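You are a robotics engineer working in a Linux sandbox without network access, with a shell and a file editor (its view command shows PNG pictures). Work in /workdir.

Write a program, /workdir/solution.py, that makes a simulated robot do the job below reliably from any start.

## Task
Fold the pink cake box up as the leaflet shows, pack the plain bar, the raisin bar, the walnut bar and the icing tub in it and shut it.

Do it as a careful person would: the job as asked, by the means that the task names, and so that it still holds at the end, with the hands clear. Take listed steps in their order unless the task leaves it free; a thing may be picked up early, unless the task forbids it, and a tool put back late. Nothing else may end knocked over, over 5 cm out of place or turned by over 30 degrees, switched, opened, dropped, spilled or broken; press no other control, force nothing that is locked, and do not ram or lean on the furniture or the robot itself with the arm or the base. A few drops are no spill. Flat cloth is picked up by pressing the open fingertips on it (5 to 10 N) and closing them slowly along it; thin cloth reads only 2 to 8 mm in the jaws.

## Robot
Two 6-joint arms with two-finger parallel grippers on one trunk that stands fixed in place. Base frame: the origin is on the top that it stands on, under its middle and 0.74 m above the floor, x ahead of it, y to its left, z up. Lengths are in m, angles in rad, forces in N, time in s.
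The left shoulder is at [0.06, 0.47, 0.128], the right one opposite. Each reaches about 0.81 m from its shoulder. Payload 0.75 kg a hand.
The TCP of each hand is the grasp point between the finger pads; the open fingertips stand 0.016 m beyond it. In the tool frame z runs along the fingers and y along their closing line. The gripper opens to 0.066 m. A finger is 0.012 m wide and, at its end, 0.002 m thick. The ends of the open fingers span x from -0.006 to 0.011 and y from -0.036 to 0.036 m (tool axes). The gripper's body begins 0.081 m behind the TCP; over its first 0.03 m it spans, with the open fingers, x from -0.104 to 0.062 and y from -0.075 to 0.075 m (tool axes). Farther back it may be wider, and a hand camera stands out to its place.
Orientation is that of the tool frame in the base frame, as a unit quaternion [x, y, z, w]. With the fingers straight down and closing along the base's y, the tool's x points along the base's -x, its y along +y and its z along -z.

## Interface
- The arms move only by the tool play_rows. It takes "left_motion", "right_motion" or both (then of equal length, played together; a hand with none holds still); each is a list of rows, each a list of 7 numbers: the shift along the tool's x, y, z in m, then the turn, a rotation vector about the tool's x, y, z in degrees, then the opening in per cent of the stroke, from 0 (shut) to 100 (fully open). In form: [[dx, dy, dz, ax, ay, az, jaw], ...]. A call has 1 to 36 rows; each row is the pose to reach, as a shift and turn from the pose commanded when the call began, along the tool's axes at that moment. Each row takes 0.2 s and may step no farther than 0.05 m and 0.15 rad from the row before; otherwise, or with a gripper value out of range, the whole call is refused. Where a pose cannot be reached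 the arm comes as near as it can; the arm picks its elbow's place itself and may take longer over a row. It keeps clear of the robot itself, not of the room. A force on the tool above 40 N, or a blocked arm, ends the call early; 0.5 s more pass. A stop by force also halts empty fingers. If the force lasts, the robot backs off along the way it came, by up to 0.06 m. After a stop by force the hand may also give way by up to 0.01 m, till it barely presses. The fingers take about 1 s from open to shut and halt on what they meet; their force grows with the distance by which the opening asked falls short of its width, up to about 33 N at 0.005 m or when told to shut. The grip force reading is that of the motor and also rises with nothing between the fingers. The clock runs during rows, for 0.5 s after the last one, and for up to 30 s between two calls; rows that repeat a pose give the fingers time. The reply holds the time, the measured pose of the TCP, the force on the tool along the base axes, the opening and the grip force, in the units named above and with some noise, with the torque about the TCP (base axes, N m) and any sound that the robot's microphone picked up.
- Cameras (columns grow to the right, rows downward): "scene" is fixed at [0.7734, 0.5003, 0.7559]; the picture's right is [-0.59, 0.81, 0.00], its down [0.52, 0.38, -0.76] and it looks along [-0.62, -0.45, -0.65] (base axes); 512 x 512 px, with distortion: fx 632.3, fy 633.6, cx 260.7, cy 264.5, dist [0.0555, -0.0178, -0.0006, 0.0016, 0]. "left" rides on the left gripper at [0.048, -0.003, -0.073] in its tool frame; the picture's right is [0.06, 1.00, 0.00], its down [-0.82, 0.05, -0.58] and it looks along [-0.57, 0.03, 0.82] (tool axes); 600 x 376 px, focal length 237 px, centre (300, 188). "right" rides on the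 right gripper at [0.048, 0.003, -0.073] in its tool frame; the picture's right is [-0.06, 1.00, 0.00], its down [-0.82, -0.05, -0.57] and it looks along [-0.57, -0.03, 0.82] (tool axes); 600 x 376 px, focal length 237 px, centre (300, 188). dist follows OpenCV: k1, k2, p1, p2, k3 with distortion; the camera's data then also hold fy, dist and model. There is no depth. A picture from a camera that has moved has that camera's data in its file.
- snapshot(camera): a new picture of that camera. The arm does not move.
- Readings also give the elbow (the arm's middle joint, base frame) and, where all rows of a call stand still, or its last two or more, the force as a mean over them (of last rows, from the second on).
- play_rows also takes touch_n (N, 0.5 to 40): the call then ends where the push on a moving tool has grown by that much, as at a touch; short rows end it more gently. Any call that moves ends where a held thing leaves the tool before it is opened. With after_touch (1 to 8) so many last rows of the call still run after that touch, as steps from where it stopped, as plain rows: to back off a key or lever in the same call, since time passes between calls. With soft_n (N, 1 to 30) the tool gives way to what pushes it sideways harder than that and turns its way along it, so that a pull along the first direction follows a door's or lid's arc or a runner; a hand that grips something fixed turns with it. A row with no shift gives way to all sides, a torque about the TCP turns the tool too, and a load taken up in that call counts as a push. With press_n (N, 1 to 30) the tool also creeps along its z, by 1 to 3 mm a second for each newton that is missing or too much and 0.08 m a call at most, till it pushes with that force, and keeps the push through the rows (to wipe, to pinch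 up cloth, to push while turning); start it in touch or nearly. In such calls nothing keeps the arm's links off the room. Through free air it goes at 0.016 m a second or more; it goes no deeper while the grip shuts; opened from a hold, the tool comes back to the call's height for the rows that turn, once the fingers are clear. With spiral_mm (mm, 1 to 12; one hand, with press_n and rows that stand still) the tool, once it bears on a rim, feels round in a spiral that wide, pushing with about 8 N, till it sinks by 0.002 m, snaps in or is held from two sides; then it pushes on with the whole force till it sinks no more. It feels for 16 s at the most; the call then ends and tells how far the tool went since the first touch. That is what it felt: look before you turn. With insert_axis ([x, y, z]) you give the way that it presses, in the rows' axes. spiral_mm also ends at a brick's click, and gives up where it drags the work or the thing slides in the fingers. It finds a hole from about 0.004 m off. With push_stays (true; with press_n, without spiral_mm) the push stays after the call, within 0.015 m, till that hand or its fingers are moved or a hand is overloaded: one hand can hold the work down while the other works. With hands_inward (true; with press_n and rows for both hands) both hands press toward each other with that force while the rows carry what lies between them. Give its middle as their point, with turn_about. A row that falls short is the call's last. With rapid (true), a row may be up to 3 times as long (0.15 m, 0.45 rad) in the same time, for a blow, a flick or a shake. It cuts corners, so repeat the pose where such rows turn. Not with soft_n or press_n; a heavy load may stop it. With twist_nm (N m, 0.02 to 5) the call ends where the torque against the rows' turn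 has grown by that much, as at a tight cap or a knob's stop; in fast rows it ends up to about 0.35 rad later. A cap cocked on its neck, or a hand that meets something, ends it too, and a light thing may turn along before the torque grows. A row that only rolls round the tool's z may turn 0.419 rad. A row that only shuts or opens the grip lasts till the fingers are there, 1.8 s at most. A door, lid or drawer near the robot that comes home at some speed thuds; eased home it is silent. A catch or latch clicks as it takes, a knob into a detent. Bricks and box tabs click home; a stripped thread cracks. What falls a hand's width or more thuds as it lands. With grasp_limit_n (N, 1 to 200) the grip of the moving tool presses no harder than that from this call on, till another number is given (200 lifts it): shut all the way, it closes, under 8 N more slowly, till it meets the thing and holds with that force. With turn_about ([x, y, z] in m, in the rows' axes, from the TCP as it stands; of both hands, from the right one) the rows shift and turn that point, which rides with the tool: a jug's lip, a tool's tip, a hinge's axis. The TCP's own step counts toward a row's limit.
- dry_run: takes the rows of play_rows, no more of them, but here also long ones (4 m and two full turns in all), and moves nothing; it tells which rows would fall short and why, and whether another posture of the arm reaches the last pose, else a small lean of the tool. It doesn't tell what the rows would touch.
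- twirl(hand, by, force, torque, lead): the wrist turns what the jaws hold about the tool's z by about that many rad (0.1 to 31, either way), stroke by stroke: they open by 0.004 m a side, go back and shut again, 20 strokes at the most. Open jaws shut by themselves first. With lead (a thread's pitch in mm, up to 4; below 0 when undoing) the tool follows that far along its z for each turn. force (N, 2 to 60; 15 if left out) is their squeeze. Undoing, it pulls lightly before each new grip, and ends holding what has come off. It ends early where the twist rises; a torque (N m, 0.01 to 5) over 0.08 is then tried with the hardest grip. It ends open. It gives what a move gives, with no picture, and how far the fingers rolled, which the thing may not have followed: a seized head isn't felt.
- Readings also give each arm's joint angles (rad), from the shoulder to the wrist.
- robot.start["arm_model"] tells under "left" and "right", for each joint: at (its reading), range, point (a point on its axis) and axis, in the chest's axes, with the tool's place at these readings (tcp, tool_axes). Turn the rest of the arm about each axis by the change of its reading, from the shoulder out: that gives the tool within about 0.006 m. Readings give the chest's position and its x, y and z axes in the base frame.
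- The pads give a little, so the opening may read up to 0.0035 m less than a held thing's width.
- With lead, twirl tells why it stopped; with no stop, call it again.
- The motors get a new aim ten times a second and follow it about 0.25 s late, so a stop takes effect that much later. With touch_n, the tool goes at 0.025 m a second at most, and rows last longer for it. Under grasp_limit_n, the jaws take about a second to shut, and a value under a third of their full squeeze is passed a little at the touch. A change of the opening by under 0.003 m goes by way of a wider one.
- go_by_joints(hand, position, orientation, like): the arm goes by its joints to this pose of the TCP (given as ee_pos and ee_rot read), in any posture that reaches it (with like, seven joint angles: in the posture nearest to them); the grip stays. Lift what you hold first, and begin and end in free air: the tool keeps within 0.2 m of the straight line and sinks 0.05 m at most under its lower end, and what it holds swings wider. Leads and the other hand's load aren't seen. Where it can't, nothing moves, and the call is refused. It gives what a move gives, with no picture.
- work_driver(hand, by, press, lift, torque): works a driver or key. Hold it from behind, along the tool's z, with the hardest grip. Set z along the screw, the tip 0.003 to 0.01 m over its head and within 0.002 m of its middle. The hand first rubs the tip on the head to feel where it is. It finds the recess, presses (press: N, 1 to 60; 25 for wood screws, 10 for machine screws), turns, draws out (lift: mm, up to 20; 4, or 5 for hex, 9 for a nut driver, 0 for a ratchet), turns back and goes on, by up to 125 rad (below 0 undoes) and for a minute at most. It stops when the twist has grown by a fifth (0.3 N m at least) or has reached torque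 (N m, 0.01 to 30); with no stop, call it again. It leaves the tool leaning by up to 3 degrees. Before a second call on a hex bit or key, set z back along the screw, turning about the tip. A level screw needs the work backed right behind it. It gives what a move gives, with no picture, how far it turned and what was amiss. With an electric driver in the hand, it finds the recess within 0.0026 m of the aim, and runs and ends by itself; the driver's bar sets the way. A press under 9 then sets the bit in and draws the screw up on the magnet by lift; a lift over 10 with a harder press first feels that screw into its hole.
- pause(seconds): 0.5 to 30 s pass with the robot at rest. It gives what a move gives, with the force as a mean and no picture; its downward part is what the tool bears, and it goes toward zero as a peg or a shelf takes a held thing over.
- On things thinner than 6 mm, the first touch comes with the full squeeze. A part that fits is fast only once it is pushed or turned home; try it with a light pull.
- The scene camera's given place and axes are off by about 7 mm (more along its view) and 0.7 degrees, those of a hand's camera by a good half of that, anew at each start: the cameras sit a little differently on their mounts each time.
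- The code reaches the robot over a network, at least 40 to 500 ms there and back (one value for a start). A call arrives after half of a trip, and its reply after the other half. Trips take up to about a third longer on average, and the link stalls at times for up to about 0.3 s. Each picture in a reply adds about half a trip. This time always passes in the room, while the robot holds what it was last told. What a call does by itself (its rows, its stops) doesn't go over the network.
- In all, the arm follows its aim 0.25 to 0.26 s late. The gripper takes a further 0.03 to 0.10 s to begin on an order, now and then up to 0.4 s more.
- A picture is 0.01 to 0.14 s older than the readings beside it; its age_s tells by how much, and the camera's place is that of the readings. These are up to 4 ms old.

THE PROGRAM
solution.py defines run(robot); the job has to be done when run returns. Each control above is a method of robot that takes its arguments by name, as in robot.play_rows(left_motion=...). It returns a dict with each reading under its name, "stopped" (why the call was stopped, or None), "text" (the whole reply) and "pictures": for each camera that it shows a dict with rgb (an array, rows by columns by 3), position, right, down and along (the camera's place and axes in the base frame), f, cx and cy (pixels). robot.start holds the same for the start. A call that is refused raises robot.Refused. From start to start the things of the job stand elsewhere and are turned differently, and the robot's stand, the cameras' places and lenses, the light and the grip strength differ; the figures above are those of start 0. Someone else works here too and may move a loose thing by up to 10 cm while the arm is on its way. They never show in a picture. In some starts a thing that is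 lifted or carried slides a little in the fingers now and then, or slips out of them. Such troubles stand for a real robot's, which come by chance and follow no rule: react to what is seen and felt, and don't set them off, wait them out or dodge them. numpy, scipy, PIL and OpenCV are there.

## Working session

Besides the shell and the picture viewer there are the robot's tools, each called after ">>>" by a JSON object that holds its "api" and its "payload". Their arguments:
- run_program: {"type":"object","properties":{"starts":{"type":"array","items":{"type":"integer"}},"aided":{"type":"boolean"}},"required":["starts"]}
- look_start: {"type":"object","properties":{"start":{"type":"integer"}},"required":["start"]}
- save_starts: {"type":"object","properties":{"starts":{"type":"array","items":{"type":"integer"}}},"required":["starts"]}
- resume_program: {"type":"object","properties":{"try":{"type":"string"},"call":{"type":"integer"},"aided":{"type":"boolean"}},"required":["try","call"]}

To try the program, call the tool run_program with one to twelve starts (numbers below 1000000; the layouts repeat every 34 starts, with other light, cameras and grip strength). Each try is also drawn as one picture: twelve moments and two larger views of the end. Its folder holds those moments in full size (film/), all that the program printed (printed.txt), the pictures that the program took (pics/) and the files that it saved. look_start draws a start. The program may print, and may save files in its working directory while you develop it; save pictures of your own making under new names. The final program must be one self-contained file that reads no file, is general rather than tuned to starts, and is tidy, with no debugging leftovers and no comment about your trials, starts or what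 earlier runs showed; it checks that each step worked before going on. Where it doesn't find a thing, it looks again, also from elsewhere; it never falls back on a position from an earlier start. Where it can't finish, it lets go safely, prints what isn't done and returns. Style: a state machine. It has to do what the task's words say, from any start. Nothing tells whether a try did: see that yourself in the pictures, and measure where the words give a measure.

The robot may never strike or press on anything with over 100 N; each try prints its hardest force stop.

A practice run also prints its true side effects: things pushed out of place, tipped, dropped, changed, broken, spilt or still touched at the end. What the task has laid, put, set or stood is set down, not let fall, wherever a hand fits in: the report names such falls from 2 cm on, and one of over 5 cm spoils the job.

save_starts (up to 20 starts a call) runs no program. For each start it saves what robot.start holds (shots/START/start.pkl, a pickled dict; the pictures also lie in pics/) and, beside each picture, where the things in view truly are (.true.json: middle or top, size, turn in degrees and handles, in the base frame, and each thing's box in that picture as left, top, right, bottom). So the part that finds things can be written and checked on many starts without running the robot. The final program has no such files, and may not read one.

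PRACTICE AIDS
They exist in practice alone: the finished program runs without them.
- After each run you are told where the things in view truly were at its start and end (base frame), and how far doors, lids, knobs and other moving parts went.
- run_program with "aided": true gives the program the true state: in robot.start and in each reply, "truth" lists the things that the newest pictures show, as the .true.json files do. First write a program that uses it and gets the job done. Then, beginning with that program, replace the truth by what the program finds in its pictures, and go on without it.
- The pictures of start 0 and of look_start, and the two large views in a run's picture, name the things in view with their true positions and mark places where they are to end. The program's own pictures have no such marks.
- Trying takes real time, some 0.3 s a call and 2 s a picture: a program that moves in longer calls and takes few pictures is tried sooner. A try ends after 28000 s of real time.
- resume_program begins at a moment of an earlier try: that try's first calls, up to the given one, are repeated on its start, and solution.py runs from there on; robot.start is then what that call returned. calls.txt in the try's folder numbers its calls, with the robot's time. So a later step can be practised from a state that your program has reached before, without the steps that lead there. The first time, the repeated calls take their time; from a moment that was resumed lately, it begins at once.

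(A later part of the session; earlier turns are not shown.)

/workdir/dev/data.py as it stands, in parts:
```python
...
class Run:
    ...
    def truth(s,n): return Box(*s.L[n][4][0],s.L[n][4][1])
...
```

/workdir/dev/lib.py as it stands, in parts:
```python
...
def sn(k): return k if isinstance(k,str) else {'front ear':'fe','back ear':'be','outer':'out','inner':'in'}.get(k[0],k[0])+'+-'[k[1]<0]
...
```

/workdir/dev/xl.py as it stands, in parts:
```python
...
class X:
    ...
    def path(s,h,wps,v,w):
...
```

>>> {"api": "run_program", "payload": {"starts": [1054,1055,1056,1057,1058,1059,1061,1063,1064,1065,1066,1067], "aided": true}}

```text
start 1054: the program ran to its end; ended at 1402 s after 561 calls; force stops 1, the hardest at 40 N; side effects: none; picture: runs/050_start1054/film.png
truly, at the start (base frame, m): pink cake box middle [0.171, -0.036, 0.001], turned 120.0 degrees; plain bar middle [0.255, 0.303, 0.02], turned 97.0 degrees; pink cake box inside top [0.168, -0.038, 0.002], turned 120.0 degrees; raisin bar middle [0.183, 0.31, 0.02], turned 89.0 degrees; walnut bar middle [0.112, 0.293, 0.02], turned 98.0 degrees; icing tub middle [0.042, 0.294, 0.021], turned 94.0 degrees; small cutting board middle [0.15, 0.301, 0.005], turned 94.0 degrees; pink cake box left inner wall middle [0.264, -0.197, 0.001], turned to 0.0 degrees (shut 90.0, open 0.0); pink cake box left wall top middle [0.249, -0.171, 0.001], turned to 0.0 degrees (shut 90.0, open 0.0); pink cake box left outer wall middle [0.233, -0.144, 0.001], turned to 0.0 degrees (shut 90.0, open 0.0); pink cake box left back ear middle [0.155, -0.185, 0.001], turned to 0.0 degrees (shut 90.0, open 0.0); pink cake box left front ear middle [0.308, -0.097, 0.001], turned to -0.0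 degrees (shut 90.0, open 0.0); pink cake box right front ear middle [0.188, 0.112, 0.001], turned to -0.0 degrees (shut 90.0, open 0.0)
truly, at the end (base frame, m): small cutting board middle [0.15, 0.301, 0.005], turned 94.0 degrees
truly, parts that move: pink cake box left inner wall turns from 90 (shut) to 0 (open) degrees: 0 at the start, -0.1 to 105.6 on the way, 91.1 at the end; pink cake box left wall top turns from 90 (shut) to 0 (open) degrees: 0 at the start, 0 to 103.9 on the way, 88.2 at the end; pink cake box left outer wall turns from 90 (shut) to 0 (open) degrees: 0 at the start, -0.2 to 90.5 on the way, 89.5 at the end; pink cake box left back ear turns from 90 (shut) to 0 (open) degrees: 0 at the start, -54.3 to 150.5 on the way, 89.5 at the end; pink cake box left front ear turns from 90 (shut) to 0 (open) degrees: -0 at the start, -27.7 to 157.1 on the way, 89.5 at the end; pink cake box right front ear turns from 90 (shut) to 0 (open) degrees: -0 at the start, -27.7 to 153.6 on the way, 89.5 at the end; pink cake box back wall turns from 90 (shut) to 0 (open) degrees: -0 at the start, -1.1 to 158.6 on the way, 86.9 at the end; pink cake box left lid wing turns from 90 (shut) to 0 (open) degrees: 0 at the start, 0 to 156.6 on the way, 91.7 at the end
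END done {} t=1402 real 2471s

start 1055: the program ran to its end; ended at 1259 s after 545 calls; force stops 2, the hardest at 40 N; side effects: none; picture: runs/050_start1055/film.png
truly, at the start (base frame, m): pink cake box middle [0.206, -0.042, 0.001], turned 68.0 degrees; plain bar middle [0.257, 0.269, 0.02], turned 87.0 degrees; raisin bar middle [0.187, 0.289, 0.02], turned 79.0 degrees; walnut bar middle [0.114, 0.284, 0.02], turned 88.0 degrees; icing tub middle [0.046, 0.296, 0.021], turned 84.0 degrees; pink cake box right front ear middle [0.333, 0.036, 0.001], turned to -0.0 degrees (shut 90.0, open 0.0); pink cake box right outer wall middle [0.254, 0.073, 0.001], turned to 0.0 degrees (shut 90.0, open 0.0); pink cake box right wall top middle [0.265, 0.102, 0.001], turned to 0.0 degrees (shut 90.0, open 0.0); pink cake box front wall middle [0.288, -0.076, 0.001], turned to 0.0 degrees (shut 90.0, open 0.0); pink cake box right inner wall middle [0.277, 0.13, 0.001], turned to 0.0 degrees (shut 90.0, open 0.0); pink cake box back wall middle [0.123, -0.007, 0.001], turned to -0.0 degrees (shut 90.0, open 0.0); pink cake box left front ear middle [0.241, -0.187, 0.001], turned to -0.0 degrees (shut 90.0, open 0.0); pink cake box left outer wall middle [0.158, -0.157, 0.001], turned to 0.0 degrees (shut 90.0, open 0.0); pink cake box right lid wing middle [0.081, 0.128, 0.001], turned to 0.0 degrees (shut 90.0, open 0.0); small cutting board middle [0.153, 0.285, 0.005], turned 84.0 degrees; pink cake box lid middle [0.042, 0.026, 0.001], turned to 0.0 degrees (shut 90.0, open 0.0)
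truly, at the end (base frame, m): small cutting board middle [0.153, 0.285, 0.005], turned 84.0 degrees
truly, parts that move: pink cake box right front ear turns from 90 (shut) to 0 (open) degrees: -0 at the start, -24.7 to 154 on the way, 89.5 at the end; pink cake box right outer wall turns from 90 (shut) to 0 (open) degrees: 0 at the start, -0.1 to 90.4 on the way, 89.5 at the end; pink cake box right wall top turns from 90 (shut) to 0 (open) degrees: 0 at the start, 0 to 103.2 on the way, 88.7 at the end; pink cake box front wall turns from 90 (shut) to 0 (open) degrees: 0 at the start, -1.4 to 147.9 on the way, 86.9 at the end; pink cake box right inner wall turns from 90 (shut) to 0 (open) degrees: 0 at the start, 0 to 105.3 on the way, 90.5 at the end; pink cake box back wall turns from 90 (shut) to 0 (open) degrees: -0 at the start, -1.4 to 158.4 on the way, 86.8 at the end; pink cake box left front ear turns from 90 (shut) to 0 (open) degrees: -0 at the start, -24.7 to 157.9 on the way, 89.5 at the end; pink cake box left outer wall turns from 90 (shut) to 0 (open) degrees: 0 at the start, -0.2 to 90.5 on the way, 89.5 at the end
END done {} t=1258 real 2289s

start 1056: the program ran to its end; ended at 1267 s after 567 calls; force stops 0; side effects: none; picture: runs/050_start1056/film.png
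truly, at the start (base frame, m): pink cake box middle [0.237, -0.065, 0.001], turned 86.0 degrees; plain bar middle [0.228, 0.25, 0.02], turned 87.0 degrees; pink cake box inside top [0.233, -0.064, 0.002], turned 86.0 degrees; raisin bar middle [0.158, 0.269, 0.02], turned 79.0 degrees; walnut bar middle [0.085, 0.265, 0.02], turned 88.0 degrees; icing tub middle [0.017, 0.277, 0.021], turned 84.0 degrees; pink cake box left inner wall middle [0.223, -0.25, 0.001], turned to 0.0 degrees (shut 90.0, open 0.0); pink cake box left front ear middle [0.316, -0.191, 0.001], turned to -0.0 degrees (shut 90.0, open 0.0); small cutting board middle [0.124, 0.266, 0.005], turned 84.0 degrees; pink cake box left wall top middle [0.226, -0.219, 0.001], turned to 0.0 degrees (shut 90.0, open 0.0); pink cake box right inner wall middle [0.252, 0.121, 0.001], turned to 0.0 degrees (shut 90.0, open 0.0); pink cake box left outer wall middle [0.228, -0.189, 0.001], turned to 0.0 degrees (shut 90.0, open 0.0); pink cake box right wall top middle [0.249, 0.09, 0.001], turned to 0.0 degrees (shut 90.0, open 0.0); pink cake box right outer wall middle [0.247, 0.06, 0.001], turned to 0.0 degrees (shut 90.0, open 0.0); pink cake box right front ear middle [0.334, 0.049, 0.001], turned to -0.0 degrees (shut 90.0, open 0.0); pink cake box right back ear middle [0.159, 0.062, 0.001], turned to 0.0 degrees (shut 90.0, open 0.0)
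truly, at the end (base frame, m): 
truly, parts that move: pink cake box left inner wall turns from 90 (shut) to 0 (open) degrees: 0 at the start, 0 to 106.1 on the way, 89 at the end; pink cake box left front ear turns from 90 (shut) to 0 (open) degrees: -0 at the start, -28.6 to 153.5 on the way, 89.5 at the end; pink cake box left wall top turns from 90 (shut) to 0 (open) degrees: 0 at the start, 0 to 103.4 on the way, 90.3 at the end; pink cake box right inner wall turns from 90 (shut) to 0 (open) degrees: 0 at the start, 0 to 105.7 on the way, 91.3 at the end; pink cake box left outer wall turns from 90 (shut) to 0 (open) degrees: 0 at the start, -0.4 to 90.5 on the way, 89.5 at the end; pink cake box right wall top turns from 90 (shut) to 0 (open) degrees: 0 at the start, 0 to 101.2 on the way, 88 at the end; pink cake box right outer wall turns from 90 (shut) to 0 (open) degrees: 0 at the start, -0.1 to 90.4 on the way, 89.5 at the end; pink cake box right front ear turns from 90 (shut) to 0 (open) degrees: -0 at the start, -28.6 to 156.3 on the way, 89.5 at the end
END done {} t=1267 real 2325s

start 1057: the program ran to its end; ended at 1341 s after 591 calls; force stops 0; side effects: none; picture: runs/050_start1057/film.png
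truly, at the start (base frame, m): pink cake box middle [0.204, -0.044, 0.001], turned 71.0 degrees; plain bar middle [0.258, 0.271, 0.02], turned 85.0 degrees; pink cake box inside top [0.2, -0.043, 0.002], turned 71.0 degrees; raisin bar middle [0.188, 0.294, 0.02], turned 77.0 degrees; walnut bar middle [0.115, 0.292, 0.02], turned 86.0 degrees; icing tub middle [0.048, 0.307, 0.021], turned 82.0 degrees; small cutting board middle [0.155, 0.292, 0.005], turned 82.0 degrees; pink cake box left front ear middle [0.248, -0.187, 0.001], turned to -0.0 degrees (shut 90.0, open 0.0); pink cake box left inner wall middle [0.144, -0.22, 0.001], turned to 0.0 degrees (shut 90.0, open 0.0); pink cake box right inner wall middle [0.264, 0.131, 0.001], turned to 0.0 degrees (shut 90.0, open 0.0); pink cake box left wall top middle [0.154, -0.191, 0.001], turned to 0.0 degrees (shut 90.0, open 0.0); pink cake box left outer wall middle [0.164, -0.162, 0.001], turned to 0.0 degrees (shut 90.0, open 0.0); pink cake box right wall top middle [0.255, 0.102, 0.001], turned to 0.0 degrees (shut 90.0, open 0.0)
truly, at the end (base frame, m): small cutting board middle [0.155, 0.292, 0.005], turned 82.0 degrees
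truly, parts that move: pink cake box left front ear turns from 90 (shut) to 0 (open) degrees: -0 at the start, -12.9 to 158.3 on the way, 89.5 at the end; pink cake box left inner wall turns from 90 (shut) to 0 (open) degrees: 0 at the start, 0 to 107.2 on the way, 91.4 at the end; pink cake box right inner wall turns from 90 (shut) to 0 (open) degrees: 0 at the start, 0 to 106.5 on the way, 91.2 at the end; pink cake box left wall top turns from 90 (shut) to 0 (open) degrees: 0 at the start, -0.3 to 101 on the way, 87.8 at the end; pink cake box left outer wall turns from 90 (shut) to 0 (open) degrees: 0 at the start, -0.4 to 91 on the way, 89.5 at the end; pink cake box right wall top turns from 90 (shut) to 0 (open) degrees: 0 at the start, 0 to 102.4 on the way, 88.1 at the end; pink cake box front wall turns from 90 (shut) to 0 (open) degrees: 0 at the start, -0.7 to 144 on the way, 89.1 at the end; pink cake box left back ear turns from 90 (shut) to 0 (open) degrees: 0 at the start, -54.3 to 155.3 on the way, 89.6 at the end
END done {'fold the right wing': 2, 'pack the raisin bar': 2} t=1341 real 2399s

start 1058: the program ran to its end; ended at 1261 s after 586 calls; force stops 0; side effects: none; picture: runs/050_start1058/film.png
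truly, at the start (base frame, m): pink cake box middle [0.184, -0.081, 0.001], turned 71.0 degrees; plain bar middle [0.242, 0.265, 0.02], turned 99.0 degrees; pink cake box inside top [0.18, -0.08, 0.002], turned 71.0 degrees; raisin bar middle [0.169, 0.269, 0.02], turned 91.0 degrees; walnut bar middle [0.099, 0.249, 0.02], turned 100.0 degrees; icing tub middle [0.03, 0.246, 0.021], turned 96.0 degrees; pink cake box left front ear middle [0.229, -0.223, 0.001], turned to -0.0 degrees (shut 90.0, open 0.0); small cutting board middle [0.137, 0.258, 0.005], turned 96.0 degrees; pink cake box left inner wall middle [0.125, -0.257, 0.001], turned to 0.0 degrees (shut 90.0, open 0.0); pink cake box left wall top middle [0.134, -0.229, 0.001], turned to 0.0 degrees (shut 90.0, open 0.0); pink cake box left outer wall middle [0.144, -0.199, 0.001], turned to 0.0 degrees (shut 90.0, open 0.0); pink cake box front wall middle [0.268, -0.11, 0.001], turned to 0.0 degrees (shut 90.0, open 0.0)
truly, at the end (base frame, m): 
truly, parts that move: pink cake box left front ear turns from 90 (shut) to 0 (open) degrees: -0 at the start, -17.7 to 154.9 on the way, 89.5 at the end; pink cake box left inner wall turns from 90 (shut) to 0 (open) degrees: 0 at the start, 0 to 105.6 on the way, 87.8 at the end; pink cake box left wall top turns from 90 (shut) to 0 (open) degrees: 0 at the start, -0.6 to 100.6 on the way, 91.4 at the end; pink cake box left outer wall turns from 90 (shut) to 0 (open) degrees: 0 at the start, -0.2 to 91.2 on the way, 89.5 at the end; pink cake box front wall turns from 90 (shut) to 0 (open) degrees: 0 at the start, -0.7 to 145.5 on the way, 85.9 at the end; pink cake box left back ear turns from 90 (shut) to 0 (open) degrees: 0 at the start, -52.3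 to 153.3 on the way, 89.5 at the end; pink cake box back wall turns from 90 (shut) to 0 (open) degrees: -0 at the start, -1.2 to 157.4 on the way, 86.4 at the end; pink cake box right front ear turns from 90 (shut) to 0 (open) degrees: -0 at the start, -17.7 to 154 on the way, 89.5 at the end
END done {'pack the raisin bar': 2} t=1261 real 2280s

start 1059: the program ran to its end; ended at 1389 s after 574 calls; force stops 0; side effects: none; picture: runs/050_start1059/film.png
truly, at the start (base frame, m): pink cake box middle [0.189, -0.084, 0.001], turned 108.0 degrees; plain bar middle [0.208, 0.3, 0.02], turned 93.0 degrees; pink cake box inside top [0.185, -0.086, 0.002], turned 108.0 degrees; raisin bar middle [0.136, 0.312, 0.02], turned 85.0 degrees; walnut bar middle [0.064, 0.3, 0.02], turned 94.0 degrees; icing tub middle [-0.005, 0.306, 0.021], turned 90.0 degrees; pink cake box left inner wall middle [0.246, -0.261, 0.001], turned to 0.0 degrees (shut 90.0, open 0.0); pink cake box left wall top middle [0.237, -0.232, 0.001], turned to 0.0 degrees (shut 90.0, open 0.0); small cutting board middle [0.103, 0.305, 0.005], turned 90.0 degrees; pink cake box left front ear middle [0.31, -0.172, 0.001], turned to -0.0 degrees (shut 90.0, open 0.0); pink cake box left outer wall middle [0.227, -0.203, 0.001], turned to 0.0 degrees (shut 90.0, open 0.0); pink cake box left back ear middle [0.142, -0.226, 0.001], turned to 0.0 degrees (shut 90.0, open 0.0)
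truly, at the end (base frame, m): small cutting board middle [0.103, 0.305, 0.005], turned 90.0 degrees
truly, parts that move: pink cake box left inner wall turns from 90 (shut) to 0 (open) degrees: 0 at the start, 0 to 105.9 on the way, 88 at the end; pink cake box left wall top turns from 90 (shut) to 0 (open) degrees: 0 at the start, 0 to 103.7 on the way, 91.2 at the end; pink cake box left front ear turns from 90 (shut) to 0 (open) degrees: -0 at the start, -24.8 to 157.7 on the way, 89.5 at the end; pink cake box left outer wall turns from 90 (shut) to 0 (open) degrees: 0 at the start, -0.3 to 90.5 on the way, 89.5 at the end; pink cake box left back ear turns from 90 (shut) to 0 (open) degrees: 0 at the start, -50.3 to 154.2 on the way, 89.5 at the end; pink cake box back wall turns from 90 (shut) to 0 (open) degrees: -0 at the start, -1.2 to 157.4 on the way, 86.5 at the end; pink cake box front wall turns from 90 (shut) to 0 (open) degrees: 0 at the start, -0.8 to 147.9 on the way, 87.3 at the end; pink cake box left lid wing turns from 90 (shut) to 0 (open) degrees: 0 at the start, 0 to 159.8 on the way, 91.2 at the end
END done {'pack the walnut bar': 2, 'crease the tuck': 2} t=1388 real 2428s

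start 1061: the program ran to its end; ended at 1321 s after 575 calls; force stops 2, the hardest at 43 N; side effects: none; picture: runs/050_start1061/film.png
truly, at the start (base frame, m): pink cake box middle [0.229, -0.129, 0.001], turned 77.0 degrees; plain bar middle [0.249, 0.244, 0.02], turned 80.0 degrees; pink cake box inside top [0.225, -0.128, 0.002], turned 77.0 degrees; raisin bar middle [0.182, 0.272, 0.02], turned 72.0 degrees; walnut bar middle [0.109, 0.276, 0.02], turned 81.0 degrees; icing tub middle [0.043, 0.297, 0.021], turned 77.0 degrees; pink cake box left front ear middle [0.287, -0.266, 0.001], turned to -0.0 degrees (shut 90.0, open 0.0); small cutting board middle [0.148, 0.272, 0.005], turned 77.0 degrees; pink cake box left inner wall middle [0.187, -0.309, 0.001], turned to 0.0 degrees (shut 90.0, open 0.0); pink cake box left wall top middle [0.194, -0.28, 0.001], turned to 0.0 degrees (shut 90.0, open 0.0); pink cake box left outer wall middle [0.201, -0.25, 0.001], turned to 0.0 degrees (shut 90.0, open 0.0); pink cake box front wall middle [0.316, -0.149, 0.001], turned to 0.0 degrees (shut 90.0, open 0.0); pink cake box left back ear middle [0.116, -0.226, 0.001], turned to 0.0 degrees (shut 90.0, open 0.0)
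truly, at the end (base frame, m): 
truly, parts that move: pink cake box left front ear turns from 90 (shut) to 0 (open) degrees: -0 at the start, -27.7 to 153.6 on the way, 89.5 at the end; pink cake box left inner wall turns from 90 (shut) to 0 (open) degrees: 0 at the start, 0 to 105.7 on the way, 91.4 at the end; pink cake box left wall top turns from 90 (shut) to 0 (open) degrees: 0 at the start, 0 to 103.7 on the way, 87.9 at the end; pink cake box left outer wall turns from 90 (shut) to 0 (open) degrees: 0 at the start, -0.3 to 90.4 on the way, 89.5 at the end; pink cake box front wall turns from 90 (shut) to 0 (open) degrees: 0 at the start, -0.8 to 149.3 on the way, 87.3 at the end; pink cake box left back ear turns from 90 (shut) to 0 (open) degrees: 0 at the start, -49.2 to 153.3 on the way, 89.5 at the end; pink cake box back wall turns from 90 (shut) to 0 (open) degrees: -0 at the start, -1.1 to 157.8 on the way, 86.6 at the end; pink cake box right outer wall turns from 90 (shut) to 0 (open) degrees: 0 at the start, -0.1 to 90.4 on the way, 89.5 at the end
END done {'line the box up for the back wall': 2} t=1320 real 2406s

start 1063: the program ran to its end; ended at 1278 s after 569 calls; force stops 0; side effects: none; picture: runs/050_start1063/film.png
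truly, at the start (base frame, m): pink cake box middle [0.242, -0.075, 0.001], turned 73.0 degrees; plain bar middle [0.269, 0.298, 0.02], turned 89.0 degrees; pink cake box inside top [0.238, -0.074, 0.002], turned 73.0 degrees; raisin bar middle [0.198, 0.315, 0.02], turned 81.0 degrees; walnut bar middle [0.125, 0.308, 0.02], turned 90.0 degrees; icing tub middle [0.057, 0.318, 0.021], turned 86.0 degrees; small cutting board middle [0.165, 0.31, 0.005], turned 86.0 degrees; pink cake box left front ear middle [0.29, -0.216, 0.001], turned to -0.0 degrees (shut 90.0, open 0.0); pink cake box left inner wall middle [0.187, -0.252, 0.001], turned to 0.0 degrees (shut 90.0, open 0.0); pink cake box right inner wall middle [0.296, 0.102, 0.001], turned to 0.0 degrees (shut 90.0, open 0.0); pink cake box left wall top middle [0.196, -0.223, 0.001], turned to 0.0 degrees (shut 90.0, open 0.0); pink cake box right wall top middle [0.287, 0.073, 0.001], turned to 0.0 degrees (shut 90.0, open 0.0); pink cake box left outer wall middle [0.205, -0.194, 0.001], turned to 0.0 degrees (shut 90.0, open 0.0); pink cake box right outer wall middle [0.278, 0.044, 0.001], turned to 0.0 degrees (shut 90.0, open 0.0); pink cake box right back ear middle [0.193, 0.066, 0.001], turned to 0.0 degrees (shut 90.0, open 0.0); pink cake box front wall middle [0.327, -0.101, 0.001], turned to 0.0 degrees (shut 90.0, open 0.0)
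truly, at the end (base frame, m): small cutting board middle [0.165, 0.31, 0.005], turned 86.0 degrees
truly, parts that move: pink cake box left front ear turns from 90 (shut) to 0 (open) degrees: -0 at the start, -27.7 to 156.9 on the way, 89.5 at the end; pink cake box left inner wall turns from 90 (shut) to 0 (open) degrees: 0 at the start, 0 to 105 on the way, 88.7 at the end; pink cake box right inner wall turns from 90 (shut) to 0 (open) degrees: 0 at the start, 0 to 107.4 on the way, 89.3 at the end; pink cake box left wall top turns from 90 (shut) to 0 (open) degrees: 0 at the start, -0.8 to 103.3 on the way, 90.5 at the end; pink cake box right wall top turns from 90 (shut) to 0 (open) degrees: 0 at the start, 0 to 103.9 on the way, 90 at the end; pink cake box left outer wall turns from 90 (shut) to 0 (open) degrees: 0 at the start, -0.3 to 90.5 on the way, 89.5 at the end; pink cake box right outer wall turns from 90 (shut) to 0 (open) degrees: 0 at the start, -0.6 to 90.4 on the way, 89.5 at the end; pink cake box right back ear turns from 90 (shut) to 0 (open) degrees: 0 at the start, -61.4 to 148.5 on the way, 89.5 at the end
END done {} t=1277 real 2346s

start 1064: the program ran to its end; ended at 1159 s after 526 calls; force stops 0; side effects: none; picture: runs/050_start1064/film.png
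truly, at the start (base frame, m): pink cake box middle [0.156, -0.143, 0.001], turned 97.0 degrees; plain bar middle [0.21, 0.226, 0.02], turned 71.0 degrees; pink cake box inside top [0.152, -0.144, 0.002], turned 97.0 degrees; raisin bar middle [0.148, 0.264, 0.02], turned 63.0 degrees; walnut bar middle [0.076, 0.28, 0.02], turned 72.0 degrees; icing tub middle [0.014, 0.31, 0.021], turned 68.0 degrees; pink cake box left front ear middle [0.257, -0.252, 0.001], turned to -0.0 degrees (shut 90.0, open 0.0); pink cake box left inner wall middle [0.177, -0.327, 0.001], turned to 0.0 degrees (shut 90.0, open 0.0); small cutting board middle [0.114, 0.27, 0.005], turned 68.0 degrees; pink cake box left wall top middle [0.174, -0.297, 0.001], turned to 0.0 degrees (shut 90.0, open 0.0); pink cake box left outer wall middle [0.17, -0.267, 0.001], turned to 0.0 degrees (shut 90.0, open 0.0); pink cake box left back ear middle [0.082, -0.273, 0.001], turned to 0.0 degrees (shut 90.0, open 0.0); pink cake box front wall middle [0.244, -0.133, 0.001], turned to 0.0 degrees (shut 90.0, open 0.0)
truly, at the end (base frame, m): 
truly, parts that move: pink cake box left front ear turns from 90 (shut) to 0 (open) degrees: -0 at the start, -26 to 153.2 on the way, 89.5 at the end; pink cake box left inner wall turns from 90 (shut) to 0 (open) degrees: 0 at the start, 0 to 105.1 on the way, 89.4 at the end; pink cake box left wall top turns from 90 (shut) to 0 (open) degrees: 0 at the start, 0 to 103.8 on the way, 89.8 at the end; pink cake box left outer wall turns from 90 (shut) to 0 (open) degrees: 0 at the start, 0 to 90.5 on the way, 89.5 at the end; pink cake box left back ear turns from 90 (shut) to 0 (open) degrees: 0 at the start, -55.8 to 147.7 on the way, 89.5 at the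 end; pink cake box front wall turns from 90 (shut) to 0 (open) degrees: 0 at the start, -0.6 to 148.4 on the way, 87.4 at the end; pink cake box back wall turns from 90 (shut) to 0 (open) degrees: -0 at the start, -1.2 to 156.5 on the way, 86.6 at the end; pink cake box right front ear turns from 90 (shut) to 0 (open) degrees: -0 at the start, -26 to 153.6 on the way, 89.5 at the end
END done {} t=1159 real 2099s

start 1065: the program ran to its end; ended at 1184 s after 531 calls; force stops 0; side effects: none; picture: runs/050_start1065/film.png
truly, at the start (base frame, m): pink cake box middle [0.197, -0.042, 0.001], turned 105.0 degrees; plain bar middle [0.277, 0.281, 0.02], turned 89.0 degrees; pink cake box inside top [0.193, -0.043, 0.002], turned 105.0 degrees; raisin bar middle [0.206, 0.298, 0.02], turned 81.0 degrees; walnut bar middle [0.133, 0.291, 0.02], turned 90.0 degrees; icing tub middle [0.065, 0.301, 0.021], turned 86.0 degrees; pink cake box left inner wall middle [0.244, -0.222, 0.001], turned to 0.0 degrees (shut 90.0, open 0.0); small cutting board middle [0.172, 0.293, 0.005], turned 86.0 degrees; pink cake box left wall top middle [0.236, -0.193, 0.001], turned to 0.0 degrees (shut 90.0, open 0.0); pink cake box left front ear middle [0.312, -0.137, 0.001], turned to -0.0 degrees (shut 90.0, open 0.0); pink cake box left outer wall middle [0.228, -0.163, 0.001], turned to 0.0 degrees (shut 90.0, open 0.0); pink cake box left back ear middle [0.142, -0.181, 0.001], turned to 0.0 degrees (shut 90.0, open 0.0); pink cake box right front ear middle [0.251, 0.096, 0.001], turned to -0.0 degrees (shut 90.0, open 0.0)
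truly, at the end (base frame, m): small cutting board middle [0.172, 0.293, 0.005], turned 86.0 degrees
truly, parts that move: pink cake box left inner wall turns from 90 (shut) to 0 (open) degrees: 0 at the start, 0 to 106.6 on the way, 90.7 at the end; pink cake box left wall top turns from 90 (shut) to 0 (open) degrees: 0 at the start, 0 to 103.3 on the way, 88.5 at the end; pink cake box left front ear turns from 90 (shut) to 0 (open) degrees: -0 at the start, -27.7 to 153.8 on the way, 89.5 at the end; pink cake box left outer wall turns from 90 (shut) to 0 (open) degrees: 0 at the start, -0.2 to 90.5 on the way, 89.5 at the end; pink cake box left back ear turns from 90 (shut) to 0 (open) degrees: 0 at the start, -54.5 to 151.8 on the way, 89.5 at the end; pink cake box right front ear turns from 90 (shut) to 0 (open) degrees: -0 at the start, -27.7 to 153.7 on the way, 89.5 at the end; pink cake box back wall turns from 90 (shut) to 0 (open) degrees: -0 at the start, -1.2 to 158.1 on the way, 86.5 at the end; pink cake box front wall turns from 90 (shut) to 0 (open) degrees: 0 at the start, -0.7 to 150.1 on the way, 88.4 at the end
END done {} t=1184 real 2184s

start 1066: the program ran to its end; ended at 1388 s after 614 calls; force stops 0; side effects: none; picture: runs/050_start1066/film.png
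truly, at the start (base frame, m): pink cake box middle [0.168, -0.125, 0.001], turned 85.0 degrees; plain bar middle [0.207, 0.283, 0.02], turned 98.0 degrees; pink cake box inside top [0.164, -0.125, 0.002], turned 85.0 degrees; raisin bar middle [0.134, 0.288, 0.02], turned 90.0 degrees; walnut bar middle [0.064, 0.27, 0.02], turned 99.0 degrees; icing tub middle [-0.006, 0.268, 0.021], turned 95.0 degrees; pink cake box left front ear middle [0.245, -0.253, 0.001], turned to -0.0 degrees (shut 90.0, open 0.0); pink cake box left inner wall middle [0.151, -0.31, 0.001], turned to 0.0 degrees (shut 90.0, open 0.0); pink cake box left wall top middle [0.154, -0.28, 0.001], turned to 0.0 degrees (shut 90.0, open 0.0); pink cake box left outer wall middle [0.157, -0.249, 0.001], turned to 0.0 degrees (shut 90.0, open 0.0); pink cake box front wall middle [0.257, -0.133, 0.001], turned to 0.0 degrees (shut 90.0, open 0.0); small cutting board middle [0.102, 0.278, 0.005], turned 95.0 degrees; pink cake box left back ear middle [0.07, -0.237, 0.001], turned to 0.0 degrees (shut 90.0, open 0.0)
truly, at the end (base frame, m): 
truly, parts that move: pink cake box left front ear turns from 90 (shut) to 0 (open) degrees: -0 at the start, -24 to 152.9 on the way, 89.5 at the end; pink cake box left inner wall turns from 90 (shut) to 0 (open) degrees: 0 at the start, 0 to 107.2 on the way, 88.7 at the end; pink cake box left wall top turns from 90 (shut) to 0 (open) degrees: 0 at the start, 0 to 102.9 on the way, 90.6 at the end; pink cake box left outer wall turns from 90 (shut) to 0 (open) degrees: 0 at the start, -0.1 to 90.4 on the way, 89.5 at the end; pink cake box front wall turns from 90 (shut) to 0 (open) degrees: 0 at the start, -0.7 to 147.7 on the way, 87.5 at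 the end; pink cake box left back ear turns from 90 (shut) to 0 (open) degrees: 0 at the start, -52.6 to 152.9 on the way, 89.5 at the end; pink cake box back wall turns from 90 (shut) to 0 (open) degrees: -0 at the start, -1.1 to 157.7 on the way, 86.9 at the end; pink cake box right front ear turns from 90 (shut) to 0 (open) degrees: -0 at the start, -24 to 155.2 on the way, 89.5 at the end
END done {'line the box up for the back wall': 2, 'crease the tuck': 3} t=1387 real 2492s

start 1067: the program ran to its end; ended at 1256 s after 566 calls; force stops 0; side effects: none; picture: runs/050_start1067/film.png
truly, at the start (base frame, m): pink cake box middle [0.193, -0.041, 0.001], turned 68.0 degrees; plain bar middle [0.229, 0.267, 0.02], turned 81.0 degrees; pink cake box inside top [0.189, -0.039, 0.002], turned 68.0 degrees; raisin bar middle [0.161, 0.293, 0.02], turned 73.0 degrees; walnut bar middle [0.088, 0.297, 0.02], turned 82.0 degrees; icing tub middle [0.022, 0.316, 0.021], turned 78.0 degrees; small cutting board middle [0.128, 0.293, 0.005], turned 78.0 degrees; pink cake box left front ear middle [0.228, -0.185, 0.001], turned to -0.0 degrees (shut 90.0, open 0.0); pink cake box right inner wall middle [0.263, 0.131, 0.001], turned to 0.0 degrees (shut 90.0, open 0.0); pink cake box left inner wall middle [0.122, -0.212, 0.001], turned to 0.0 degrees (shut 90.0, open 0.0); pink cake box right wall top middle [0.252, 0.103, 0.001], turned to 0.0 degrees (shut 90.0, open 0.0); pink cake box left wall top middle [0.134, -0.184, 0.001], turned to 0.0 degrees (shut 90.0, open 0.0)
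truly, at the end (base frame, m): 
truly, parts that move: pink cake box left front ear turns from 90 (shut) to 0 (open) degrees: -0 at the start, -17.7 to 154.8 on the way, 89.5 at the end; pink cake box right inner wall turns from 90 (shut) to 0 (open) degrees: 0 at the start, 0 to 107.7 on the way, 91.1 at the end; pink cake box left inner wall turns from 90 (shut) to 0 (open) degrees: 0 at the start, 0 to 104.7 on the way, 90.4 at the end; pink cake box right wall top turns from 90 (shut) to 0 (open) degrees: 0 at the start, 0 to 101.1 on the way, 88.2 at the end; pink cake box left wall top turns from 90 (shut) to 0 (open) degrees: 0 at the start, 0 to 102.4 on the way, 88.9 at the end; pink cake box left outer wall turns from 90 (shut) to 0 (open) degrees: 0 at the start, -0.4 to 90.5 on the way, 89.5 at the end; pink cake box front wall turns from 90 (shut) to 0 (open) degrees: 0 at the start, -1.2 to 145.5 on the way, 86 at the end; pink cake box left back ear turns from 90 (shut) to 0 (open) degrees: 0 at the start, -51.1 to 149 on the way, 89.5 at the end
END done {'line the box up for the back wall': 2} t=1256 real 2295s
```

```bash
cd /workdir; export OMP_NUM_THREADS=1; cat > dev/t_end.py <<'E'
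import sys; sys.path.insert(0,'/workdir/dev')
from data import *
for d in sorted(glob.glob(f'/workdir/runs/{sys.argv[1]}_*')):
    R=Run(os.path.basename(d)); n=R.snaps[-1]; T=R.truth(n); tt=R.L[n][6]
    A=T.angles
    its=' '.join(f"{k[:3]}{T.own(1000*vec(*tt[k]['centre'])).round().astype(int).tolist()}" for k in SLOTS)
    print(R.name[-4:],' '.join(f'{sn(k)}={A[k]:.0f}' for k in A if abs(A[k]-90)>4.5),'| sum %.0f'%(A['back']+A['lid']),its)
E
python dev/t_end.py 050; for s in 1054 1055 1056 1057 1058 1059 1061 1063 1064 1065 1066 1067; do echo "## $s"; grep -E -B2 "^Trying|STOP.*limit" runs/050_start$s/out.txt | cut -c1-170; done
```

```text
1054 tuck=85 | sum 181 pla[-41, -39, 12] rai[-39, 39, 12] wal[14, -39, 12] ici[20, 44, 13]
1055 lid=95 tuck=84 | sum 182 pla[-39, -44, 12] rai[-39, 42, 12] wal[16, -32, 12] ici[22, 43, 13]
1056 lid=95 tuck=85 | sum 182 pla[-40, -40, 12] rai[-39, 39, 12] wal[17, -39, 12] ici[23, 40, 13]
1057  | sum 182 pla[-39, -44, 12] rai[-38, 39, 12] wal[17, -38, 12] ici[22, 41, 13]
1058 lid=96 tuck=84 | sum 182 pla[-37, -45, 12] rai[-39, 38, 12] wal[18, -38, 12] ici[22, 41, 13]
1059  | sum 179 pla[-39, -41, 12] rai[-36, 36, 12] wal[16, -42, 12] ici[23, 41, 13]
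1061 tuck=85 | sum 180 pla[-36, -46, 12] rai[-41, 41, 12] wal[13, -36, 12] ici[22, 43, 13]
1063 tuck=85 | sum 181 pla[-40, -45, 12] rai[-39, 38, 12] wal[14, -38, 12] ici[21, 42, 13]
1064 tuck=85 | sum 180 pla[-41, -42, 12] rai[-41, 39, 12] wal[14, -36, 12] ici[22, 42, 13]
1065 tuck=85 | sum 181 pla[-39, -43, 12] rai[-40, 41, 12] wal[15, -37, 12] ici[19, 43, 13]
1066 tuck=85 | sum 181 pla[-39, -44, 12] rai[-40, 40, 12] wal[15, -37, 12] ici[21, 42, 13]
1067 tuck=85 | sum 181 pla[-39, -43, 12] rai[-40, 43, 12] wal[17, -38, 12] ici[21, 43, 13]
## 1054
[155]     r tip[ 56.2 -65.1  21.7] F[0.1 0.  0.7] w17
[155]     l tip[-9.6 27.6  4.2] F[ 0.2  1.  23.2] w0
  STOP[158] stopped in row 1 (left hand): the force on the tool passed its limit at 40 N (the readings are from after the 
## 1055
[156]     r tip[ 55.5 -66.8  21.3] F[3.6 1.2 0. ] w17
[156]     l tip[-10.1  24.4   3.9] F[ 0.3  1.5 22.7] w0
  STOP[158] stopped in row 1 (left hand): the force on the tool passed its limit at 40 N (the readings are from after the 
--
[199]     r tip[ -8.8 -24.5   5.2] F[-0.3 -1.8 24.7] w0
[199]     l tip[55.9 65.  21.7] F[-1.5  1.9  0.9] w17
  STOP[201] stopped in row 1 (right hand): the force on the tool passed its limit at 40 N (the readings are from after the
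## 1056
## 1057
   [437] seek [192.5 291.   10. ] h-103 s0.76 ('err', array([0.8, 0.5, 0. ]))
   [439] spot [192.5 291.   10. ] h-103 s0.79 ('err', array([0.8, 0.5, 0. ]))
Trying to pack the raisin bar: the raisin bar has gone from its place
## 1058
   [431] seek [169.5 268.   10. ] h-87 s0.75 ('err', array([-1.5,  1.2,  0. ]))
   [433] spot [170.5 267.   10. ] h-90 s0.78 ('err', array([-0.5,  0.2,  0. ]))
Trying to pack the raisin bar: the raisin bar has gone from its place
## 1059
[454]     l tip[-174.3  305.9   13.2] F[-0.1 -1.4  3.8] w39
  STOP[455] stopped in row 4 (left hand): the held thing left the tool; the commanded pose is now the measured one
Trying to pack the walnut bar: stopped in row 4 (left hand): the held thing left the tool; the commanded pose is now the measured one
--
items pla[-39.4 -39.6  12. ] y1 t0 | rai[-35.8  36.3  12. ] y6 t0 | wal[ 16.6 -40.6  12. ] y0 t0 | ici[22.5 41.2 13. ] y88 t0
   in box Thing(place=array([22.2, 41.4,  2. ]), heading=np.float64(-91.62664216595675), score=0.9044674038887024)
Trying to crease the tuck: it found no way there; nothing moved
## 1061
gauge [ 3.6 -0.7 -0.3] edge 356.5
MARK 37 surveyed
  STOP[48] stopped in row 3 (right hand): the force on the tool passed its limit at 43 N (the readings are from after the
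Trying to line the box up for the back wall: stopped in row 3 (right hand): the force on the tool passed its limit at 43 N (the readings are from after the stop); the com
--
[178]     r tip[ 54.9 -64.6  22.8] F[-1.1 -0.3 -1.7] w17
[178]     l tip[-9.6 26.2  4. ] F[-0.5  0.8 22.6] w0
  STOP[181] stopped in row 1 (left hand): the force on the tool passed its limit at 40 N (the readings are from after the 
## 1063
## 1064
## 1065
## 1066
items pla[-39.8 -43.1  12. ] y0 t0 | rai[-40.1  40.   12. ] y0 t0 | wal[ 14.  -37.3  12. ] y0 t0 | ici[20.8 42.1 13. ] y-84 t0
   in box Thing(place=array([21., 43.,  2.]), heading=np.float64(-87.29301965308517), score=0.9085885286331177)
Trying to crease the tuck: it found no way there; nothing moved
## 1067
```

```bash
cd /workdir; for s in 1059 1066; do echo "## $s"; awk '/== pack the icing tub/,0' runs/050_start$s/out.txt | sed -E 's/(fe|be|in|out|top)[+-]=-?[0-9]+ ?//g' | cut -c1-170; done; echo "## 1057"; awk '/== slide the tray/,/== fold the left wing/' runs/050_start1057/out.txt | sed -E 's/(fe|be|in|out|top)[+-]=-?[0-9]+ ?//g' | cut -c1-170; for s in 1054 1055 1056 1057 1058 1059 1061 1063 1064 1065 1066 1067; do grep -E "entering box| in box\[| down box|== shut" runs/050_start$s/out.txt | grep -v pulled | sed -E 's/(fe|be|in|out|top|wing)[+-]=-?[0-9]+ ?//g; s/box\[[^]]*\]//; s/\[[0-9]+\]//; s/(back|front)=[0-9]+//g' | tr '\n' '|' | tr -s ' '; echo; done
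```

```text
## 1059
== pack the icing tub 1 t=1218 [506]  box[241.   3.   2.] back=86 front=87 wing-=91 lid=-31 wing+=92
   seen [ 0.3  1.  -0.1] tuck=9/1
items pla[-39.4 -39.6  12. ] y1 t0 | rai[-35.8  36.3  12. ] y6 t0 | wal[ 16.6 -40.6  12. ] y0 t0 | ici[22.5 41.2 13. ] y88 t0
   in box Thing(place=array([22.2, 41.4,  2. ]), heading=np.float64(-91.62664216595675), score=0.9044674038887024)
Trying to crease the tuck: it found no way there; nothing moved
== crease the tuck 1 t=1234 [512]  box[241.   3.   2.] wing-=91 wing+=92
   seen [-0.3  0.8 -0.1] 
[517]   gripped box[241.   3.   2.] back=86 wing-=91 lid=-31 tuck=3 wing+=92
[518]   half box[242.   3.   1.] back=86 wing-=91 lid=15 tuck=11 wing+=92
[526]   rolled box[251.   1.   0.] back=86 wing-=91 lid=35 tuck=98 wing+=92
[526]     r tip[ 35.3 -70.  134.4] F[2.  0.5 1.6] w1
[526]     l tip[-62.5  39.7  26.5] F[-1.1 -2.  -1.6] w0
== crease the tuck 2 t=1308 [537]  box[255.   3.  -1.] back=86 wing-=91 lid=6 tuck=56 wing+=92
   seen [-1.3  0.3 -0.1] 
[550]   lowered box[261.   2.  -4.] back=86 front=87 wing-=91 lid=48 tuck=56 wing+=92
[550]     r tip[ 32.3  32.4 136.4] F[-1.9 -3.9 -0.1] w53
[550]     l tip[-69.   36.5  25.8] F[-0.3  0.4  0.6] w0
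[557]   entering box[260.   1.  -4.] back=86 front=87 wing-=91 lid=61 tuck=121 wing+=92
[557]     r tip[32.5 33.  95.9] F[-3.4 -3.4  0.5] w39
[560]   in box[262.   2.  -4.] back=86 front=87 wing-=91 lid=74 tuck=117 wing+=92
[560]     r tip[44.1 31.7 84.5] F[ 2.8  4.7 -0.4] w30
[564]   down box[260.   1.  -4.] back=86 front=87 lid=92 tuck=87 wing+=92
[564]     r tip[58.7 32.  57.5] F[-2.5 -2.6  1.3] w44
[566]   squared box[255.   0.  -4.] back=86 front=87 lid=93 tuck=86 wing+=92
[566]     r tip[56.4 29.2 56.9] F[-0.4 -4.4  0.6] w29
[566]     l tip[-72.9  35.   25.7] F[-2.6  1.1  1. ] w0
== shut the lid 1 t=1388 [574]  box[257.   1.  -5.] front=87 wing-=91 lid=93 tuck=86 wing+=92
   seen [-0.5  0.5  0.3] wing+=110/92 wing-=110/91
The box is folded, packed and shut.
MARK 574 end
## 1066
== pack the icing tub 1 t=1152 [513]  box[229.  -1.  -3.] front=88 back=86 lid=-31 wing-=88 wing+=94
   seen [-0.6  0.8  0.3] 
items pla[-39.8 -43.1  12. ] y0 t0 | rai[-40.1  40.   12. ] y0 t0 | wal[ 14.  -37.3  12. ] y0 t0 | ici[20.8 42.1 13. ] y-84 t0
   in box Thing(place=array([21., 43.,  2.]), heading=np.float64(-87.29301965308517), score=0.9085885286331177)
Trying to crease the tuck: it found no way there; nothing moved
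== crease the tuck 1 t=1167 [519]  box[229.  -1.  -3.] wing-=88 wing+=94
   seen [-0.6  1.1  0.3] 
[525]   gripped box[229.  -1.  -3.] back=86 lid=-31 wing-=88 wing+=94 tuck=-2
[526]   half box[229.   0.  -3.] back=86 lid=15 wing-=88 wing+=94 tuck=10
[535]   rolled box[235.  -1.  -4.] back=86 lid=38 wing-=88 wing+=94 tuck=97
[535]     r tip[ 32.5 -68.3 133.1] F[2.9 0.7 2.3] w1
[535]     l tip[-64.   40.3  25. ] F[-1.4 -3.1 -1.8] w0
== crease the tuck 2 t=1240 [546]  box[237.   1.  -4.] back=86 lid=6 wing-=88 wing+=94 tuck=55
   seen [-1.1  0.5  0. ] 
[553]   gripped box[237.   0.  -4.] front=88 back=86 lid=5 wing-=88 wing+=94 tuck=53
[554]   half box[237.  -1.  -4.] front=88 back=86 lid=14 wing-=88 wing+=94 tuck=53
[565]   rolled box[235.  -2.  -9.] tilt2 z3 back=87 lid=29 wing-=88 wing+=94 tuck=98
[565]     r tip[ 15.  -71.3 144.4] F[4.5 0.1 0. ] w2
[565]     l tip[-67.4  38.7  24.3] F[-3.3 -2.6 -0.7] w0
== crease the tuck 3 t=1312 [576]  box[242.  -1.  -6.] front=88 back=87 lid=6 wing-=88 wing+=94 tuck=55
   seen [-0.6  1.3 -0.2] 
[590]   lowered box[251.  -1. -10.] front=87 back=87 lid=48 wing-=88 wing+=94 tuck=55
[590]     r tip[ 33.7  33.  135.5] F[-1.5 -3.2  0.2] w53
[590]     l tip[-69.   37.3  25.1] F[-0.2  0.6  1.2] w0
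[597]   entering box[246.  -1.  -9.] front=87 back=87 lid=65 wing-=88 wing+=94 tuck=111
[597]     r tip[37.9 32.9 94.4] F[-1.2 -5.1  1.3] w38
[600]   in box[245.  -1.  -9.] front=87 back=87 lid=78 wing-=88 wing+=94 tuck=95
[600]     r tip[49.  30.3 78.5] F[4.5 3.9 0.1] w29
[604]   down box[245.  -1.  -9.] front=87 back=87 lid=92 wing+=94 tuck=87
[604]     r tip[60.4 32.5 57.2] F[-0.2 -0.8  2.4] w43
[606]   squared box[244.  -2. -10.] front=88 back=87 lid=94 wing+=94 tuck=84
[606]     r tip[56.2 29.5 52.5] F[-1.  -3.8  1. ] w29
== shut the lid 1 t=1387 [614]  box[244.  -1. -10.] front=88 lid=94 wing-=89 wing+=94 tuck=85
   seen [-0.5 -0.4  0.6] wing-=110/89 wing+=77/94
The box is folded, packed and shut.
MARK 614 end
## 1057
== slide the tray to the things 1 t=753 [320]  box[232.   0.  -1.] front=86 back=86 wing-=19 lid=-44 wing+=-2
   seen [ 0.3 -0.1  0.2] 
[337]   pinched box[232.   0.  -1.] front=86 back=91 wing-=16 lid=-51 
[337]     r tip[-83.5 -52.7 135.5] F[ 0.7 -3.  -0.4] w18
[337]     l tip[15.6 17.3 -0.2] F[-0.9  2.6 24.8] w0
== fold the right wing 1 t=812 [346]  box[233.  -1.  -1.] front=86 back=91 wing-=14 lid=-51 wing+=-2
   seen [ 0.3 -0.9  0.1] 
[355]   gripped box[233.  -2.  -1.] front=86 back=91 wing-=14 
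[355]     r tip[ -72.1 -118.5  134.5] F[ 0.1 -2.3 -8.1] w1
[355]     l tip[16.9 18.8  0.2] F[-1.  -0.1 22.8] w0
[358]   let go box[233.  -2.  -1.] front=86 back=91 wing-=63 lid=-32
[358]     r tip[ -55.  -101.9  145. ] F[1.4 3.2 1.1] w24
[358]     l tip[16.7 18.9 -0.7] F[ 0.2  1.  25.6] w0
[368]   pinched box[233.  -2.  -1.] front=86 back=91 wing-=159 lid=-16
[368]     r tip[-72.1 -52.1 136.9] F[-0.9 -4.1 -1. ] w17
== fold the right wing 2 t=892 [377]  box[234.  -3.  -1.] front=86 back=91 wing-=89 lid=-33 wing+=-2
   seen [-0.1 -0.4  0.2] 
[385]   gripped box[234.  -2.  -1.] front=86 back=91 wing+=-2
[385]     r tip[ 16.1 -15.3   1.2] F[-0.8 -4.5 27.1] w0
[385]     l tip[-79.1 117.8 134.9] F[ 0.9 -0.2 -6.3] w1
[388]   let go box[234.  -2.  -1.] front=86 back=91 wing+=64
[388]     l tip[-52.2 101.8 145.5] F[ 1.4 -4.5  1.4] w24
[398]   pinched box[234.  -1.  -1.] front=86 back=91 lid=-15 wing+=154
[398]     l tip[-69.1  51.5 137.6] F[-0.2  1.5  0.5] w22
== fold the left wing 1 t=969 [407]  box[234.  -1.  -1.] front=86 back=91 wing-=89 lid=-30 wing+=93
 entering lid=64 tuck=117 | in lid=76 tuck=96 | down lid=92 tuck=87 |== shut the lid 1 t=1402 lid=94 tuck=85 |
 entering lid=64 tuck=114| in lid=77 tuck=94| down lid=91 tuck=88|== shut the lid 1 t=1258 lid=95 tuck=84|
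 entering lid=65 tuck=113 | in lid=79 tuck=95 | down lid=93 tuck=86 |== shut the lid 1 t=1267 lid=95 tuck=85 |
 entering lid=66 tuck=112| in lid=77 tuck=97| down lid=91 tuck=89|== shut the lid 1 t=1341 lid=91 tuck=89|
 entering lid=63 tuck=115| in lid=77 tuck=93| down lid=94 tuck=85|== shut the lid 1 t=1261 lid=96 tuck=84|
 entering lid=61 tuck=121 | in lid=74 tuck=117 | down lid=92 tuck=87 |== shut the lid 1 t=1388 lid=93 tuck=86 |
 entering lid=64 tuck=114| in lid=77 tuck=94| down lid=93 tuck=86|== shut the lid 1 t=1320 lid=94 tuck=85|
 entering lid=62 tuck=117| in lid=78 tuck=106| down lid=92 tuck=86|== shut the lid 1 t=1277 lid=94 tuck=85|
 entering lid=64 tuck=115| in lid=76 tuck=95| down lid=92 tuck=86|== shut the lid 1 t=1159 lid=94 tuck=85|
 entering lid=64 tuck=115 | in lid=78 tuck=95 | down lid=94 tuck=86 |== shut the lid 1 t=1184 lid=94 tuck=85 |
 entering lid=65 tuck=111| in lid=78 tuck=95| down lid=92 tuck=87|== shut the lid 1 t=1387 lid=94 tuck=85|
 entering lid=63 tuck=115| in lid=77 tuck=94| down lid=93 tuck=86|== shut the lid 1 t=1256 lid=94 tuck=85|
```

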